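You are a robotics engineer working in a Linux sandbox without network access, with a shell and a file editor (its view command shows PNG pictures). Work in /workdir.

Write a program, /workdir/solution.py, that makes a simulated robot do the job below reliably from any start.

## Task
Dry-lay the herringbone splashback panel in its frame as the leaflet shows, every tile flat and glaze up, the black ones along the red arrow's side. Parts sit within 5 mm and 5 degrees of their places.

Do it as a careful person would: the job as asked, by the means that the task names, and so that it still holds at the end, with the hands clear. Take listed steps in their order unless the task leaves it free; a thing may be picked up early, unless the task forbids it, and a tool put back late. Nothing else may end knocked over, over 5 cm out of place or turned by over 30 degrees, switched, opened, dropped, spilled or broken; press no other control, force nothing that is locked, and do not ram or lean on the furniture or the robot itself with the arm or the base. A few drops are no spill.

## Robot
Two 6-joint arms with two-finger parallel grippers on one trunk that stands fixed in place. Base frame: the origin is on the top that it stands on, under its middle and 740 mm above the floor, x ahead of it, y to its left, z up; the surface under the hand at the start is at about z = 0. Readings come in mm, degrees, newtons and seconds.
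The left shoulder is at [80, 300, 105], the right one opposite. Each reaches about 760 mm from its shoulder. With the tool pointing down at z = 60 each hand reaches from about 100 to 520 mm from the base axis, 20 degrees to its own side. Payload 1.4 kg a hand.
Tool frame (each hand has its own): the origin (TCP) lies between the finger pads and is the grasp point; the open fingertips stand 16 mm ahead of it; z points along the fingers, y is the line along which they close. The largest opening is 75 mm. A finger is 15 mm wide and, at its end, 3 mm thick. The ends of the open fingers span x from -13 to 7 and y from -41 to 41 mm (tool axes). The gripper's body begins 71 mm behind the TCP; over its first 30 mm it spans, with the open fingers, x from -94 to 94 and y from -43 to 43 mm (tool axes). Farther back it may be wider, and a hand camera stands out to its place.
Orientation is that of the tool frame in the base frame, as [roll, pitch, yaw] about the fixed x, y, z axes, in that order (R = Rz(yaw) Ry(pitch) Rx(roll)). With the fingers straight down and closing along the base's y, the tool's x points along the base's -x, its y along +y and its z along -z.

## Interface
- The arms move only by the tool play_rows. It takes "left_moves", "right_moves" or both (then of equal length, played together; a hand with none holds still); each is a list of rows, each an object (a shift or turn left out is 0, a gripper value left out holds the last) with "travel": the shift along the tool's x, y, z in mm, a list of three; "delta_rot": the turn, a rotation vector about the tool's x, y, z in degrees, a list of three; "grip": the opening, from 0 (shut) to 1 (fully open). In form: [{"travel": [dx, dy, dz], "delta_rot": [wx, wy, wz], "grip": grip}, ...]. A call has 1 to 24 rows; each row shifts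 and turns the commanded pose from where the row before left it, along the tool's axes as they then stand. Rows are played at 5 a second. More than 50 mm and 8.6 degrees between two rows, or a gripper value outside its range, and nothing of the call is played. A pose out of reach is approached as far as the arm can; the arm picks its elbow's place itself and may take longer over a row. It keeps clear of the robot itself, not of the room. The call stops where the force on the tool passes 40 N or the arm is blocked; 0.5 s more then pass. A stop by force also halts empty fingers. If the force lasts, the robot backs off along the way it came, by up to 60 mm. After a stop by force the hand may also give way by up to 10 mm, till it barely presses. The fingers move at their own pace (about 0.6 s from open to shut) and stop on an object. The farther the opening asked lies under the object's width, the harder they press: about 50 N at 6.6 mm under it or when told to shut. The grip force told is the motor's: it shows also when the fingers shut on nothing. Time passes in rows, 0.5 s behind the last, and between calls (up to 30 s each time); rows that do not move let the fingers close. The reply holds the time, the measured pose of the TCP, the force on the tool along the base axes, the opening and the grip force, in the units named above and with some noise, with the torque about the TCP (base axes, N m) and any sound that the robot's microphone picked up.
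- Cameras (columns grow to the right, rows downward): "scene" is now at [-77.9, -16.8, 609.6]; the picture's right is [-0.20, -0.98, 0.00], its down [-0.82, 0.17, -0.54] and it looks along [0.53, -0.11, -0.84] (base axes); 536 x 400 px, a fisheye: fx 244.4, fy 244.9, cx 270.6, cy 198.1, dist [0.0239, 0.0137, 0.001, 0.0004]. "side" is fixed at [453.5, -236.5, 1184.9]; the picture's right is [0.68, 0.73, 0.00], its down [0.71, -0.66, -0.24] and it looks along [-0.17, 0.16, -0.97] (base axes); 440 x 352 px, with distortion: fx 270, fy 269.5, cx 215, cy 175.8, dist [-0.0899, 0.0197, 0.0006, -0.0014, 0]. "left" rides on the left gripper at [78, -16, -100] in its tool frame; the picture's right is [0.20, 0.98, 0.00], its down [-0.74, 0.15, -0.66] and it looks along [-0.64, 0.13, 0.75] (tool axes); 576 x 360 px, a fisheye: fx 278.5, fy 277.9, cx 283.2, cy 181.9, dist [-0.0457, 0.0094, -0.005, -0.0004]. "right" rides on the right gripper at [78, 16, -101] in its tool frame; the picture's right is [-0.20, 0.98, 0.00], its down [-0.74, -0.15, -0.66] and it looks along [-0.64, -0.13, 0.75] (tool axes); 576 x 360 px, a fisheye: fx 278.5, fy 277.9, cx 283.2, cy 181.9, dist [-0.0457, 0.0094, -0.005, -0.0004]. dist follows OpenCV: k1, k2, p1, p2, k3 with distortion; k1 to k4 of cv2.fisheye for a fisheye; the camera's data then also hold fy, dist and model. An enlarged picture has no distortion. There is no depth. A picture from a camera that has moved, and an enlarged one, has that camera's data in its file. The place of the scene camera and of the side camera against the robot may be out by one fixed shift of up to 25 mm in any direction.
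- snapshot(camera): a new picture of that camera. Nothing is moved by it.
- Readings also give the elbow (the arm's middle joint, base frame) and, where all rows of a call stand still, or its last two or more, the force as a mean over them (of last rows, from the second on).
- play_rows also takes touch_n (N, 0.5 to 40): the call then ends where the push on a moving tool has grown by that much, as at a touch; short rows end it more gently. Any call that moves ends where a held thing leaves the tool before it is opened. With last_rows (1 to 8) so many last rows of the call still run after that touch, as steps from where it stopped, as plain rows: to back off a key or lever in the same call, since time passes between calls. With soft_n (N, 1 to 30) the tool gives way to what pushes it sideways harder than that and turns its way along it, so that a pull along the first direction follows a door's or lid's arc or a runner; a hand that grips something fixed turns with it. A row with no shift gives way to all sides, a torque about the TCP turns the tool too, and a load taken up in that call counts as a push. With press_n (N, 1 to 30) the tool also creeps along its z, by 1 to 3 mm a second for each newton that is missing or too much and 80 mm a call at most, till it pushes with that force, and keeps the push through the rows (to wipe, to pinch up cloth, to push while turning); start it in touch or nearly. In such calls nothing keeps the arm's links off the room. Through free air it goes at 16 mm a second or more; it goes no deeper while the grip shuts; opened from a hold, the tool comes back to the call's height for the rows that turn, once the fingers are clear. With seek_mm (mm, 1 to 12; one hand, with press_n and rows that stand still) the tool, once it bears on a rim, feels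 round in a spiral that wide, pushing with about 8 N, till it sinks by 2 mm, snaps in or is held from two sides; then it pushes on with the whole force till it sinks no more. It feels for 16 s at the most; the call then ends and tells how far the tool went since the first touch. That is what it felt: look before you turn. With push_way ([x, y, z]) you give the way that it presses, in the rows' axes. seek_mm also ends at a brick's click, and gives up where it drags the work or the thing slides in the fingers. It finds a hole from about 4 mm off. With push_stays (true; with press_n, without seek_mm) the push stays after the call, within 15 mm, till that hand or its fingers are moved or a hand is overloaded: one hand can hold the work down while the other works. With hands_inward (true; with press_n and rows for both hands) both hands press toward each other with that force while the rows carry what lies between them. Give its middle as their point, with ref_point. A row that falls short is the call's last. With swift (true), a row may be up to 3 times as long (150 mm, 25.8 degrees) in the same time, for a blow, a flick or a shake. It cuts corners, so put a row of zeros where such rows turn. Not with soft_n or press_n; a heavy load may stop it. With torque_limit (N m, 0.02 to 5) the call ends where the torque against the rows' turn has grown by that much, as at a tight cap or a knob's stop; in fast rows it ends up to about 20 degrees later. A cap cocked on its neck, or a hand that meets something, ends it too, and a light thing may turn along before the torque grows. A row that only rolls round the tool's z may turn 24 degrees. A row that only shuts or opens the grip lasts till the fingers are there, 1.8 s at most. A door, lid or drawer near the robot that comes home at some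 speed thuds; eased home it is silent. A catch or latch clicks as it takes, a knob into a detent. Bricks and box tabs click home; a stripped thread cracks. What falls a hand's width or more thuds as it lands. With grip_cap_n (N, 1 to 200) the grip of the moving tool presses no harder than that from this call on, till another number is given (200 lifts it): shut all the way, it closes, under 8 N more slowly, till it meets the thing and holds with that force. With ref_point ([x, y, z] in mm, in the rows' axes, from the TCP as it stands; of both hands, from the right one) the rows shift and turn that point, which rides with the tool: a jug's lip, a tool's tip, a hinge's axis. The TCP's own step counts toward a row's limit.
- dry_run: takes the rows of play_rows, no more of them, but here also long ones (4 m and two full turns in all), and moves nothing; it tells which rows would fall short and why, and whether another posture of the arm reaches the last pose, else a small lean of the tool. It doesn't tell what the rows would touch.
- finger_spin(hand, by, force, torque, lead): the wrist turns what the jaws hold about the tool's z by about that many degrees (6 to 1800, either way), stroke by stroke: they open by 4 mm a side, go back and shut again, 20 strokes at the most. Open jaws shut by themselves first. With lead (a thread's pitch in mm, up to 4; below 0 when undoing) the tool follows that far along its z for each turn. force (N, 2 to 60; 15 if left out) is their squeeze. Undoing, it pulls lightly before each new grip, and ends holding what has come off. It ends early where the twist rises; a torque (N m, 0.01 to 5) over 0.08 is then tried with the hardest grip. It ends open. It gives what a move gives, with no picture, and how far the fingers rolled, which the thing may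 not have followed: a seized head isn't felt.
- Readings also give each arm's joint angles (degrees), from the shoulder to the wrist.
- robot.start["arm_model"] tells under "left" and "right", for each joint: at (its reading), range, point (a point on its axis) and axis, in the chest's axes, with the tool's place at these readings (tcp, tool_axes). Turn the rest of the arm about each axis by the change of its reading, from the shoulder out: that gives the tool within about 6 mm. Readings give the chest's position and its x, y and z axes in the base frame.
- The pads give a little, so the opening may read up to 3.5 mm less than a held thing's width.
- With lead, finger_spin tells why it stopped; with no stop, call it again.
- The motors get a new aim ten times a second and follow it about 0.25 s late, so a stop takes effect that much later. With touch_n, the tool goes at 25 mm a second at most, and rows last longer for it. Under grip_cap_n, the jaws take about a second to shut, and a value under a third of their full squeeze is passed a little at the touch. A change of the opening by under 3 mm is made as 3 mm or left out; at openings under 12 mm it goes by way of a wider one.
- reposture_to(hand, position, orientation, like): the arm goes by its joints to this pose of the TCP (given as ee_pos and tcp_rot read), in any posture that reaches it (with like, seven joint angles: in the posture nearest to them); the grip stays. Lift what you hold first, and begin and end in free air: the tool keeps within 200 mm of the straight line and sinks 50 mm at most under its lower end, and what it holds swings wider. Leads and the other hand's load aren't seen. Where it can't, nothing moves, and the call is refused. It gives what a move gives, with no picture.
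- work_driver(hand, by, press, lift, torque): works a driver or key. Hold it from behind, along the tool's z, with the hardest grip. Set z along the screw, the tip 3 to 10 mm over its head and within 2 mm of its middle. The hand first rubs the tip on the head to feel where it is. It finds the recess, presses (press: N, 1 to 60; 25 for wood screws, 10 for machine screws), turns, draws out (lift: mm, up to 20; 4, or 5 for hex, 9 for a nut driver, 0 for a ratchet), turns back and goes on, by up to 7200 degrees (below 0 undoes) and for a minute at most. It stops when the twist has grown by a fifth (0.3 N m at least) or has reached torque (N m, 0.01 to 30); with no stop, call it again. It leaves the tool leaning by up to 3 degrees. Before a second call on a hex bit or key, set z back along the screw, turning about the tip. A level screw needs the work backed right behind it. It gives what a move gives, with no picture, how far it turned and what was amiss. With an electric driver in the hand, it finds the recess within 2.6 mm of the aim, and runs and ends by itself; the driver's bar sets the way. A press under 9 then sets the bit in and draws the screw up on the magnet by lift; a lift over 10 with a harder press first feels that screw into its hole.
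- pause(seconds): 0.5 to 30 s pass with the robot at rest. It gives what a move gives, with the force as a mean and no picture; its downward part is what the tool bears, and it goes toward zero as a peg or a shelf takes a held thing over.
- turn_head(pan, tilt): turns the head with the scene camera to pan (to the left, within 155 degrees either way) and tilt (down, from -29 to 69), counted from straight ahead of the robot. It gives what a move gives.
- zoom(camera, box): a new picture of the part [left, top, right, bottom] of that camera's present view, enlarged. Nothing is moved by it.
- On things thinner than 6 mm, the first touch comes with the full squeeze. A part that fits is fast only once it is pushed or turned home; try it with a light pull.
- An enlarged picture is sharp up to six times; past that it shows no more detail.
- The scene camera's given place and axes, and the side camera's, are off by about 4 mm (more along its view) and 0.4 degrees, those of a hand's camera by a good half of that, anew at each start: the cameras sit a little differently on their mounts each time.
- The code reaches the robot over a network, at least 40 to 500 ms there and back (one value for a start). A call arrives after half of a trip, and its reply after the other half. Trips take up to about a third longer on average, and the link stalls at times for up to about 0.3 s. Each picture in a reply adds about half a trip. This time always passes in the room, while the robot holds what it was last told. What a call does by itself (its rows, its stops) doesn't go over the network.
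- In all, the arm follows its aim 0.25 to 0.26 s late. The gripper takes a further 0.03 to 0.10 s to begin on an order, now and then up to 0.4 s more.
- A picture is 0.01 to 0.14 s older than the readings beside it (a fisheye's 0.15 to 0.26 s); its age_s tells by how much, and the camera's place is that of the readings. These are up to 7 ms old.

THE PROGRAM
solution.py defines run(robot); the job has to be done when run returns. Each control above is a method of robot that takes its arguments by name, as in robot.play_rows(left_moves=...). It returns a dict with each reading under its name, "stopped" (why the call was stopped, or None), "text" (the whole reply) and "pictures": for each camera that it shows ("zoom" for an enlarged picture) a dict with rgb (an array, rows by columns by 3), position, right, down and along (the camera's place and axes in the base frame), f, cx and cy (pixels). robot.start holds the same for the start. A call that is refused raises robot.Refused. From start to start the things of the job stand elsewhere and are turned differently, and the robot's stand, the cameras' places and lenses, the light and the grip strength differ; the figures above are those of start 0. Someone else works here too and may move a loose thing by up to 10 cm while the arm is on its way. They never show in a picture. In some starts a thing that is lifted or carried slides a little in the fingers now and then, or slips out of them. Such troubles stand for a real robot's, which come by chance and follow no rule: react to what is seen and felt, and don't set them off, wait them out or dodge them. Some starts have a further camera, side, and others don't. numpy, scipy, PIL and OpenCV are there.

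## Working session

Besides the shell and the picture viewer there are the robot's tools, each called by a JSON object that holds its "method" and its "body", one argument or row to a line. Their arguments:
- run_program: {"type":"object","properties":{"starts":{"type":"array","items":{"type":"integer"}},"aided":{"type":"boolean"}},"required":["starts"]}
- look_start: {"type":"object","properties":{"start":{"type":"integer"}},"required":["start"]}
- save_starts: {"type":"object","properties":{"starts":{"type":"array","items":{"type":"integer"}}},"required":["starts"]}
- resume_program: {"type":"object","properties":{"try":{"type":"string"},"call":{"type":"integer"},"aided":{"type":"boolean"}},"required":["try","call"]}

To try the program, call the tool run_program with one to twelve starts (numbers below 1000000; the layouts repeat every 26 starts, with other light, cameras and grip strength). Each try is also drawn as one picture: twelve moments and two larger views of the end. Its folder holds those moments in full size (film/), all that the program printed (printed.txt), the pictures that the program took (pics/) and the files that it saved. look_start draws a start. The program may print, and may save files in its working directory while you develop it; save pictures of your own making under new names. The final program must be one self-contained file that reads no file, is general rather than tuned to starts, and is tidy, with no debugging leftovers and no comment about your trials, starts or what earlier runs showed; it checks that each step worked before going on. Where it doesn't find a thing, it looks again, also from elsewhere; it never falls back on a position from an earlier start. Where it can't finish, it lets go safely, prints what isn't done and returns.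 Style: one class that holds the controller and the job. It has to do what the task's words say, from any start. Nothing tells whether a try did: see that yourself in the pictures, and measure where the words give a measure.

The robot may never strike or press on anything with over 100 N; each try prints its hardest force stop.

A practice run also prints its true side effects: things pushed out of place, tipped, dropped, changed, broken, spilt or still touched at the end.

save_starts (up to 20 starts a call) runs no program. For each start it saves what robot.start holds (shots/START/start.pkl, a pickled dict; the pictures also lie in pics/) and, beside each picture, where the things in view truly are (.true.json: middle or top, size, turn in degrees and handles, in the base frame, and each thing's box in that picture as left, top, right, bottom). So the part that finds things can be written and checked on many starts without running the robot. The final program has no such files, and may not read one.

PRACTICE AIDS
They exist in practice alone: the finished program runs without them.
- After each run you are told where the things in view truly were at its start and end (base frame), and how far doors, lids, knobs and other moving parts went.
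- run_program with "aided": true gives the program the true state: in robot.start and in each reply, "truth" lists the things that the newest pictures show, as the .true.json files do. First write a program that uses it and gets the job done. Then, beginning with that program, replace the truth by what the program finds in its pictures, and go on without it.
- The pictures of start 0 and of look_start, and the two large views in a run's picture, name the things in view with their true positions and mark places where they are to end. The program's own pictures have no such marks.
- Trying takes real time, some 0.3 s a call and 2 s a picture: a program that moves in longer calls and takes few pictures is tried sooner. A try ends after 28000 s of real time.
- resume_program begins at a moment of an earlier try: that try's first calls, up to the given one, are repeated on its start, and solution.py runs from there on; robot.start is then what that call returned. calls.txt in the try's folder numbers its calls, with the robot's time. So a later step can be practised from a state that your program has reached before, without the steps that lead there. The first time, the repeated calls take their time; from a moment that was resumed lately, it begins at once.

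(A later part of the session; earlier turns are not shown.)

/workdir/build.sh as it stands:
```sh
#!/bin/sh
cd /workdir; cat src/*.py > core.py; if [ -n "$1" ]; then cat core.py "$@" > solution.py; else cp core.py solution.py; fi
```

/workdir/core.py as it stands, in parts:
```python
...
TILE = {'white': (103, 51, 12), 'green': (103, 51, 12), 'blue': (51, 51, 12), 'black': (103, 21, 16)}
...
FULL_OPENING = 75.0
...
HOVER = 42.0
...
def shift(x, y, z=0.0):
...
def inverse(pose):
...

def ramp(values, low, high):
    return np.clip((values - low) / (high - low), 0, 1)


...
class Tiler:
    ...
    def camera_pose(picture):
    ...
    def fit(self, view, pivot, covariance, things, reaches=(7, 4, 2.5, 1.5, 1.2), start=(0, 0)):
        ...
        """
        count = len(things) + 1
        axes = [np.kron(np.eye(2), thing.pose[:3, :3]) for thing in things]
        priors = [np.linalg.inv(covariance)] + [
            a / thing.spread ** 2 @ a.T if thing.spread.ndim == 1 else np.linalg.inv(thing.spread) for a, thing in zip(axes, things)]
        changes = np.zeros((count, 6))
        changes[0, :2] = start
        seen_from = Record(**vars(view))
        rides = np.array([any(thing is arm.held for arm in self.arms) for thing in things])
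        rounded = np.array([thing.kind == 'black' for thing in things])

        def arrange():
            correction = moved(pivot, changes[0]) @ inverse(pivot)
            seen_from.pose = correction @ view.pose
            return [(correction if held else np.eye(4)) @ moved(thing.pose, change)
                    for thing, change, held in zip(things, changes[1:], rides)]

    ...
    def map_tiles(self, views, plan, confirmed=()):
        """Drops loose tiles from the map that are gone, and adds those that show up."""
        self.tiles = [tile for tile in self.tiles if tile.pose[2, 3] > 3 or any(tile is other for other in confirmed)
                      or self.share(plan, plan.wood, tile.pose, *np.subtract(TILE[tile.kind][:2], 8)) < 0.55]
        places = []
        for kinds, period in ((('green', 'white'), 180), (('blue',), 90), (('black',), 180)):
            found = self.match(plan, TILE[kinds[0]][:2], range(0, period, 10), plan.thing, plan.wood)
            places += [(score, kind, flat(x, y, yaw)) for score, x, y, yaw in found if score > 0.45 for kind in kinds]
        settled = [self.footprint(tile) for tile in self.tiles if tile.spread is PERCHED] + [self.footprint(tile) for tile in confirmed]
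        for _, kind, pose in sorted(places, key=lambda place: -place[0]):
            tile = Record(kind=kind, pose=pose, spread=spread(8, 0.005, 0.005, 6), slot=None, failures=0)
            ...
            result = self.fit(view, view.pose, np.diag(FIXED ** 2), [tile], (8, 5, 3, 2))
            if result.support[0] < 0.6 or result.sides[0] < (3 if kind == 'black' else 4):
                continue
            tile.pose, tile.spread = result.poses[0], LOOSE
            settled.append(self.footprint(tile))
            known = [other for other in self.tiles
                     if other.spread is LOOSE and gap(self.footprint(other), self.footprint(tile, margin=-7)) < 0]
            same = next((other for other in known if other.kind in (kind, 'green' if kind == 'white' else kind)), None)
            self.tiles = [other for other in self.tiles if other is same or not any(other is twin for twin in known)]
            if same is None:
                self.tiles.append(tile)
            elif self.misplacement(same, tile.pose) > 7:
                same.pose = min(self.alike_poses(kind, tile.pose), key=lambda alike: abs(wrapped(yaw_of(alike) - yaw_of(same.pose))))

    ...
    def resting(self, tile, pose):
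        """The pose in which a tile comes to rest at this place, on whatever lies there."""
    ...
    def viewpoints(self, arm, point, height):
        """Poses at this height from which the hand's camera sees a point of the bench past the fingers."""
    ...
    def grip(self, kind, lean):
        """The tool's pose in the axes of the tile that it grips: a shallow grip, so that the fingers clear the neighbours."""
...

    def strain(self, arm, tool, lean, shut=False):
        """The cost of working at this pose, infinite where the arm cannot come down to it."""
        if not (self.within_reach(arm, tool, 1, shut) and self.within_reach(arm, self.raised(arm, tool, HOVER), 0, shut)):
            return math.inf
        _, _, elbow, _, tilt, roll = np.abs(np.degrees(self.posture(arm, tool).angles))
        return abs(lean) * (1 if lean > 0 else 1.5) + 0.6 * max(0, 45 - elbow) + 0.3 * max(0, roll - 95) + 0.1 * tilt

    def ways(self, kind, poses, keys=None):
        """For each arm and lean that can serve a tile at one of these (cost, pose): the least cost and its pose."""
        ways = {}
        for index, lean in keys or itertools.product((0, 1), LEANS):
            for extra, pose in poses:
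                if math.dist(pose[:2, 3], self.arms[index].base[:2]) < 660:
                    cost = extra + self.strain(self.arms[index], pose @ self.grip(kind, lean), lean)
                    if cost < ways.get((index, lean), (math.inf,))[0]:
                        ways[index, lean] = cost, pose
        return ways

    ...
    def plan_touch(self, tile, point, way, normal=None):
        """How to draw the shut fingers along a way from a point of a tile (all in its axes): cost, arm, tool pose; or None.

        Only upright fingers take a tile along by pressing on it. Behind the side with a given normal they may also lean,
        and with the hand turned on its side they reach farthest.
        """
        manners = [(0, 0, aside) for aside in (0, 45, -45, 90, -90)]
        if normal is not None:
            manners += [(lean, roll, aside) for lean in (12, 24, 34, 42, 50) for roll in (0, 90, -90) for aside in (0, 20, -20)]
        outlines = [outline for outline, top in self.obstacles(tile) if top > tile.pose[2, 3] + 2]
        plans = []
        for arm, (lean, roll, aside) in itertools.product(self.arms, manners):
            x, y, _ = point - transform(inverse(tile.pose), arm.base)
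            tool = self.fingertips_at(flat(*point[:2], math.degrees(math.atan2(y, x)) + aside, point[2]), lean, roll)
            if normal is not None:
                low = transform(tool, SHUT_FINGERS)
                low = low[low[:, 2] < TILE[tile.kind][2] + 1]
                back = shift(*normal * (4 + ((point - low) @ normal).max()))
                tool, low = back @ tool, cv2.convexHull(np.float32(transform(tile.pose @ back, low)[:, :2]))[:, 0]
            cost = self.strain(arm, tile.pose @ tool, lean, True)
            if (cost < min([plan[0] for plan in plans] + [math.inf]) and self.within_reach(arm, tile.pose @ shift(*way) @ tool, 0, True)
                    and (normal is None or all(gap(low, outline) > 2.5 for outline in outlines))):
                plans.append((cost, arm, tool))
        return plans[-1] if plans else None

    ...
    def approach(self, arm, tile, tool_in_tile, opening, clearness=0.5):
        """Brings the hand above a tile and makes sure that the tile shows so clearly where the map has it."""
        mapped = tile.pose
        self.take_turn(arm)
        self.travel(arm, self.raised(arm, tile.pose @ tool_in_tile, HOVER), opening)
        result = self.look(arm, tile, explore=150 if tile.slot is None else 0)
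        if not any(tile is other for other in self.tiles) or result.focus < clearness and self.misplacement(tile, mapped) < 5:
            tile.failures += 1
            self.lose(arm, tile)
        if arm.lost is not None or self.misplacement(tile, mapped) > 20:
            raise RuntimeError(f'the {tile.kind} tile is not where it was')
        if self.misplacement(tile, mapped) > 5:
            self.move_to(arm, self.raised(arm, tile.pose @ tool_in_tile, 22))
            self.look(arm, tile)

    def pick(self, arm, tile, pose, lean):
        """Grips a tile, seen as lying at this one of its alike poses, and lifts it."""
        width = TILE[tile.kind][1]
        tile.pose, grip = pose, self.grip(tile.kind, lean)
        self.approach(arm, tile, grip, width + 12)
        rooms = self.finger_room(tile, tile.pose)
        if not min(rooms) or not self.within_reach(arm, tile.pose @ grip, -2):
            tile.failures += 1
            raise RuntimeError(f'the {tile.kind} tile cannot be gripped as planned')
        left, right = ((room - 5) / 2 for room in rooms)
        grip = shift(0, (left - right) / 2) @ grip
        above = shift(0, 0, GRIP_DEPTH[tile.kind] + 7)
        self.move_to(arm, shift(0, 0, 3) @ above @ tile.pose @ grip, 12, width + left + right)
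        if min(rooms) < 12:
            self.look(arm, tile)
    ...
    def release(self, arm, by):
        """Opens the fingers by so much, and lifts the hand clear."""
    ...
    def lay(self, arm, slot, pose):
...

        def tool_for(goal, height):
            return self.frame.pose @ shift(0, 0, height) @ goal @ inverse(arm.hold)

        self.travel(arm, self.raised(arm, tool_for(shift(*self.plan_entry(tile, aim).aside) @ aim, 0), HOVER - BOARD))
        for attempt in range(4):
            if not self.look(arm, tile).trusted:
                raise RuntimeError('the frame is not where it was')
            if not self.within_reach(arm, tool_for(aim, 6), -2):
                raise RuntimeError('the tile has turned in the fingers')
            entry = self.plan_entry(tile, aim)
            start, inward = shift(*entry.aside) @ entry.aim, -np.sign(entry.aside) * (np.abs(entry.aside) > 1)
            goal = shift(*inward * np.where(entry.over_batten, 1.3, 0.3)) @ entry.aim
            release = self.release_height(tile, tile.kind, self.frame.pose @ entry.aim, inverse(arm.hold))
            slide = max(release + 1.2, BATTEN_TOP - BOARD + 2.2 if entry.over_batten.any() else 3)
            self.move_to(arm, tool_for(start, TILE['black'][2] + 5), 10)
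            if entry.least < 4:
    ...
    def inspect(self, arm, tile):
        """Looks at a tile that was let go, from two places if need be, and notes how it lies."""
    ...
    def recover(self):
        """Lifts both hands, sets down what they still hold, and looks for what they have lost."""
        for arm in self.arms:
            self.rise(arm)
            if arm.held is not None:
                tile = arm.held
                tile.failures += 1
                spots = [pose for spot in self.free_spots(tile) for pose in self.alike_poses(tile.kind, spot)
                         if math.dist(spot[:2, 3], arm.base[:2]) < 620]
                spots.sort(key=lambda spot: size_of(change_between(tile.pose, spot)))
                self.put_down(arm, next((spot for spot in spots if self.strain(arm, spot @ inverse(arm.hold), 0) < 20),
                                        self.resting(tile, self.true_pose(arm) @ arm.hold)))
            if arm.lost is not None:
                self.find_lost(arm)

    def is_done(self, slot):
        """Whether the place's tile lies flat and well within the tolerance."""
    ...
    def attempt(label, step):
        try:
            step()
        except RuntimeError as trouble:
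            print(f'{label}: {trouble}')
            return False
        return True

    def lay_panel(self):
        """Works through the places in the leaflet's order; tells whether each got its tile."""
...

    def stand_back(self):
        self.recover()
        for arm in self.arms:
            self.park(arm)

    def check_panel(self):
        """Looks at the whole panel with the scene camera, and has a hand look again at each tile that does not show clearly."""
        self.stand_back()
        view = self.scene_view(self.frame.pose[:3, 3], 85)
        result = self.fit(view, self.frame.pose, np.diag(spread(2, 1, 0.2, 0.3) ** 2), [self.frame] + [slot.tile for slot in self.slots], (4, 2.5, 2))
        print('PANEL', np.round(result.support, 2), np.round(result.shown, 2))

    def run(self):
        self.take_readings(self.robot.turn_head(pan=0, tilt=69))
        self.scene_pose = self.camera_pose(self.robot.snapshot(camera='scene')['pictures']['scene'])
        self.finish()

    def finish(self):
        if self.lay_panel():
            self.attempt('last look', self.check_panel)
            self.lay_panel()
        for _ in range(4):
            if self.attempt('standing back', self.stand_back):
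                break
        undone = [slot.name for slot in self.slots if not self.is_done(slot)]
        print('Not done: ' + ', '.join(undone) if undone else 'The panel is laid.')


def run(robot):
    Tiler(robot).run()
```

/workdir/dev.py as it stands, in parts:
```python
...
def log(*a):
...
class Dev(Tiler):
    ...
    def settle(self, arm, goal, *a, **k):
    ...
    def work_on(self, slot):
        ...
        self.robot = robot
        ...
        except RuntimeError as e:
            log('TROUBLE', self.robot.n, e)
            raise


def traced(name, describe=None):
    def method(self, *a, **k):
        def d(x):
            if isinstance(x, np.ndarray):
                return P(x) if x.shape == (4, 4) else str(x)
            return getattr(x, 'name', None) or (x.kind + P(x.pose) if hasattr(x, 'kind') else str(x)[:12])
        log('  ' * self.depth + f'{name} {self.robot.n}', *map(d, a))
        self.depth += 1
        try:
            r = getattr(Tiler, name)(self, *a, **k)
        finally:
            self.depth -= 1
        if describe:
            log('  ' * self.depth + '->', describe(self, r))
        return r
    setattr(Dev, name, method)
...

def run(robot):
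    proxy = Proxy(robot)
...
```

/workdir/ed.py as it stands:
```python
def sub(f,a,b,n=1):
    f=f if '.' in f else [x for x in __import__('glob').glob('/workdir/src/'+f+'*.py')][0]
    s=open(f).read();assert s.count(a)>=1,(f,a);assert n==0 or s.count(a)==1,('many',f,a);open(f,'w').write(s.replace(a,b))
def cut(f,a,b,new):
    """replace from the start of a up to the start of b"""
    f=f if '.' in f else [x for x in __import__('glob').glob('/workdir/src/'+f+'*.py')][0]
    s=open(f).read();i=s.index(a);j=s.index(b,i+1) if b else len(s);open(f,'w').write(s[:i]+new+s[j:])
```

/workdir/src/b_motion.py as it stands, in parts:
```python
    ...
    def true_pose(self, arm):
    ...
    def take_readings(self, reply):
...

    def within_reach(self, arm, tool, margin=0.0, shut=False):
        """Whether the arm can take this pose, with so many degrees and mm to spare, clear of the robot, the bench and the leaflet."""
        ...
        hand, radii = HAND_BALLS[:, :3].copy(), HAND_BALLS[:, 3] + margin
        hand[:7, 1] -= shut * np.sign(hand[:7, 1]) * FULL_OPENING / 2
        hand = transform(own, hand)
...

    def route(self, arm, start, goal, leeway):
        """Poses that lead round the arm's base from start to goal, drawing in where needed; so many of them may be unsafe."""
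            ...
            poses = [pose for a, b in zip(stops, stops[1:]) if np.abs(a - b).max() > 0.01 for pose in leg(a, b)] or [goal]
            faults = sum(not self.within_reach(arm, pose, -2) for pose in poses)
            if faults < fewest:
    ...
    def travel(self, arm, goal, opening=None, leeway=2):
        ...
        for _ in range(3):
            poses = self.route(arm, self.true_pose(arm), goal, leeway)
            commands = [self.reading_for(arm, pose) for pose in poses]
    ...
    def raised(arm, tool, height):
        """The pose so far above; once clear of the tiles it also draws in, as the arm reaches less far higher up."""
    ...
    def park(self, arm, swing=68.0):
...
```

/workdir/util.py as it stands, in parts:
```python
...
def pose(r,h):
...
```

```bash
cd /workdir && cat > e6.py <<'EOF'
from ed import *
sub('b','def within_reach(self, arm, tool, margin=0.0, shut=False):','def within_reach(self, arm, tool, margin=0.0, opening=FULL_OPENING):')
sub('b','hand[:7, 1] -= shut * np.sign(hand[:7, 1]) * FULL_OPENING / 2','hand[:7, 1] -= np.sign(hand[:7, 1]) * (FULL_OPENING - opening) / 2')
sub('b','def route(self, arm, start, goal, leeway):','def route(self, arm, start, goal, opening, leeway):')
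sub('b','self.within_reach(arm, pose, -2) for pose in poses','self.within_reach(arm, pose, -2, opening) for pose in poses')
sub('b','self.route(arm, self.true_pose(arm), goal, leeway)','self.route(arm, self.true_pose(arm), goal, arm.width if opening is None else opening, leeway)')
sub('e','def strain(self, arm, tool, lean, shut=False):','def strain(self, arm, tool, lean, opening):')
sub('e','self.within_reach(arm, tool, 1, shut) and self.within_reach(arm, self.raised(arm, tool, HOVER), 0, shut)','self.within_reach(arm, tool, 1, opening) and self.within_reach(arm, self.raised(arm, tool, HOVER), 0, opening)')
sub('e','pose @ self.grip(kind, lean), lean)','pose @ self.grip(kind, lean), lean, TILE[kind][1] + 12)')
sub('e','self.strain(arm, tile.pose @ tool, lean, True)','self.strain(arm, tile.pose @ tool, lean, 0)')
sub('e','shift(*way) @ tool, 0, True)','shift(*way) @ tool, 0, 0)')
sub('f','self.within_reach(arm, tile.pose @ grip, -2)','self.within_reach(arm, tile.pose @ grip, -2, width + 12)')
sub('f','self.within_reach(arm, tool_for(aim, 6), -2)','self.within_reach(arm, tool_for(aim, 6), -2, arm.width)')
sub('f','self.strain(arm, spot @ inverse(arm.hold), 0) < 20','self.strain(arm, spot @ inverse(arm.hold), 0, FULL_OPENING) < 20')
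EOF
python3 e6.py && ./build.sh dev.py && python3 t16.py 025_start12 020_start1 020_start3 020_start2 020_start4
```

```text
12 green (593,4|8) -> (570,50|-35) 200 False [-27.4  75.2   0. ] lean 24 roll 105 short 3 -51 1.0s
12 white (410,-774|-159) -> (366,-725|148) 200 False [ 34.2 -94.    0. ] lean 34 roll -87 short 68 -87 1.0s
1 green (351,798|143) -> (315,709|121) 189 False [-34.2  94.    0. ] lean 34 roll -86 short 76 -64 1.2s
3 black (560,-233|96) -> (544,-178|84) 202 False [56.4 20.5  0. ] lean 34 roll -2 short 15 -32 0.8s
3 black (599,-557|72) -> (545,-503|123) 204 False [34.2 94.   0. ] lean 42 roll 0 short 93 -72 1.1s
4 blue (529,-462|68) -> (476,-450|41) 187 False [-20.5  56.4   0. ] lean 24 roll 0 short -123 -161 1.0s
```

View /workdir/pics/z.png

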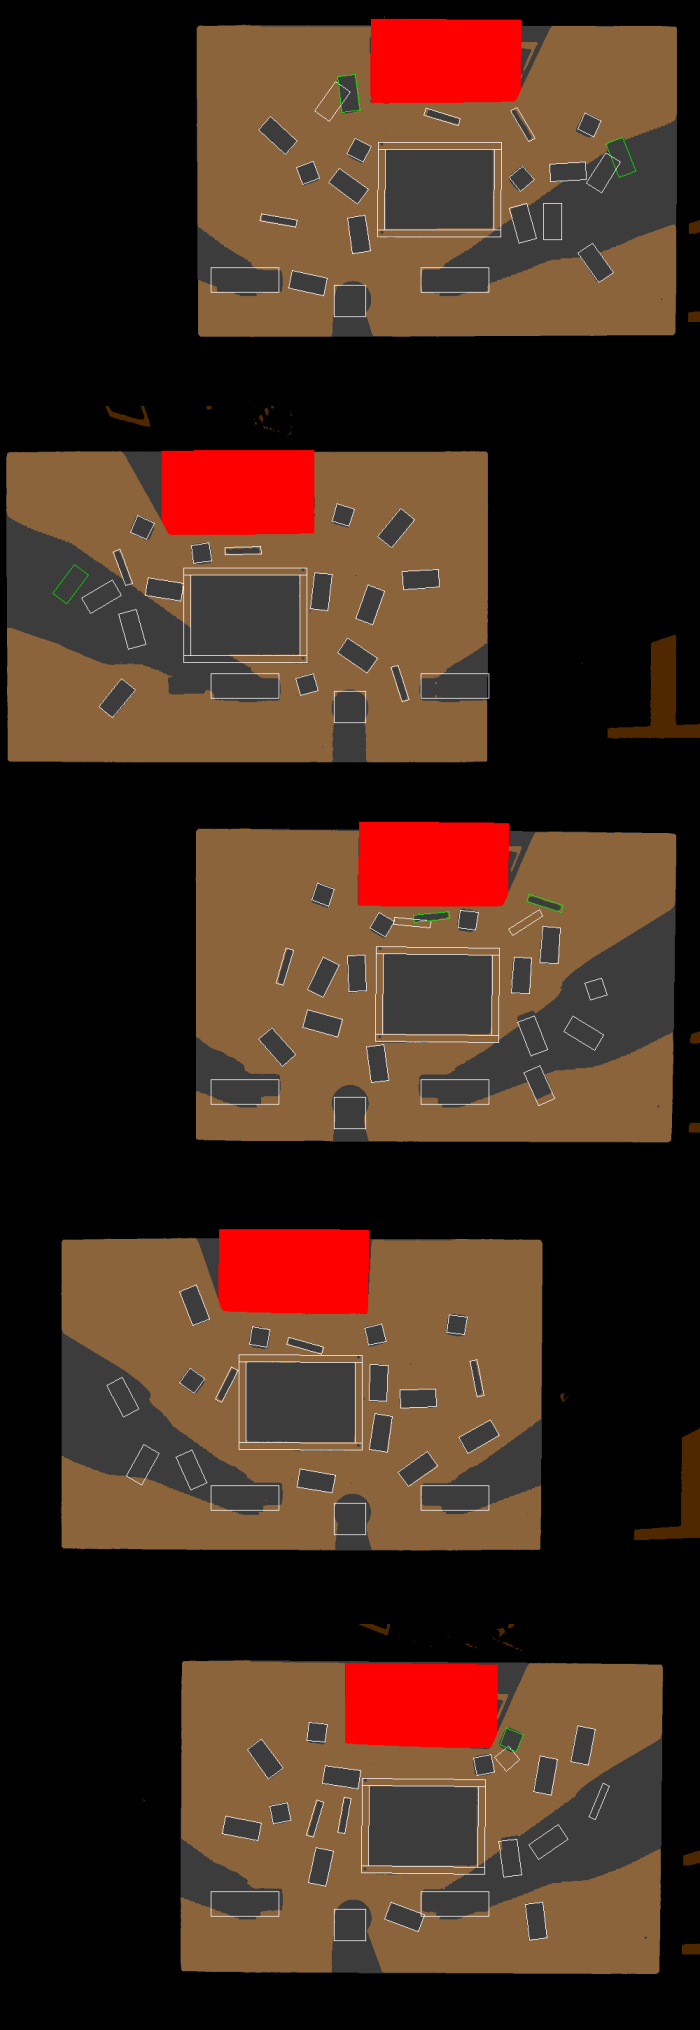

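```bash
cd /workdir && cat > e7.py <<'EOF'
from ed import *
sub('a','''def ramp(values, low, high):''','''def among(thing, things):
    return any(thing is other for other in things)


def ramp(values, low, high):''')
sub('d','any(tile is other for other in confirmed)','among(tile, confirmed)')
sub('d','not any(other is twin for twin in known)','not among(other, known)')
sub('f','not any(tile is other for other in self.tiles)','not among(tile, self.tiles)')
sub('c','any(thing is arm.held for arm in self.arms) for thing in things','among(thing, [arm.held for arm in self.arms]) for thing in things')
sub('f','except RuntimeError as trouble:','except Exception as trouble:')
cut('f','    def stand_back','def run(robot)','''    def check_panel(self):
        """Looks the whole panel over with the hands, and more closely at each tile whose outline is not clearly where it should be."""
        unchecked = [slot.tile for slot in self.slots]
        while unchecked:
            tile = unchecked.pop()
            arms = sorted(self.arms, key=lambda arm: math.dist(arm.base[:2], tile.pose[:2, 3]))
            arm, station = next((arm, tool) for arm in arms for tool in self.viewpoints(arm, tile.pose[:3, 3], 90))
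            result = self.look_from(arm, station)
            clear = [thing for thing, support, pinned in zip(result.things, result.support, result.pinned) if min(support, 1.5 * pinned) > 0.7]
            unchecked = [other for other in unchecked if not among(other, clear)]
            if not among(tile, clear):
                self.inspect(arm, tile)

    def stand_back(self):
        self.recover()
        for arm in self.arms:
            self.park(arm)

    def set_down_here(self, arm):
        """Lowers what the hand holds onto whatever lies under it, and lets go."""
        self.settle(arm, self.resting(arm.held, self.true_pose(arm) @ arm.hold) @ inverse(arm.hold), 5, 2, lead=6)
        self.release(arm, 14)

    def run(self):
        self.take_readings(self.robot.turn_head(pan=0, tilt=69))
        self.scene_pose = self.camera_pose(self.robot.snapshot(camera='scene')['pictures']['scene'])
        self.finish()

    def finish(self):
        for _ in range(3):
            if not self.lay_panel() or self.attempt('last look', self.check_panel) and all(map(self.is_done, self.slots)):
                break
        for _ in range(3):
            if self.attempt('standing back', self.stand_back):
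                break
            for arm in self.arms:
                if arm.held is not None:
                    self.attempt('letting go', lambda: self.set_down_here(arm))
        undone = [slot.name for slot in self.slots if not self.is_done(slot)]
        print('Not done: ' + ', '.join(undone) if undone else 'The panel is laid.')


''')
sub('dev.py','''            log('TROUBLE', self.robot.n, e)
            raise
''','''            log('TROUBLE', self.robot.n, e)
            raise
        except Exception:
            log('CRASH', traceback.format_exc())
            raise

    def check_panel(self):
        robot, self.robot = self.robot, None
        pickle.dump((dict(vars(self), park_swings=None), robot.start), open(f'S{robot.n:04d}.pkl', 'wb'))
        self.robot = robot
        log(f'=== {self.robot.n} t={self.robot.time:.0f} CHECK')
        super().check_panel()
        log('offs', *[f'{np.linalg.norm((inverse(self.frame.pose @ s.place) @ s.tile.pose)[:2, 3]):.1f}' for s in self.slots if s.tile])

    def look_from(self, arm, tool):
        r = super().look_from(arm, tool)
        log('  ' * self.depth + 'sup', *[f'{t.kind[:3]}{min(a, 1.5 * b):.2f}' for t, a, b in zip(r.things, r.support, r.pinned)])
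        return r
''')
EOF
python3 e7.py && ./build.sh dev.py && python3 -c "import solution"
```

```text
(no output)
```

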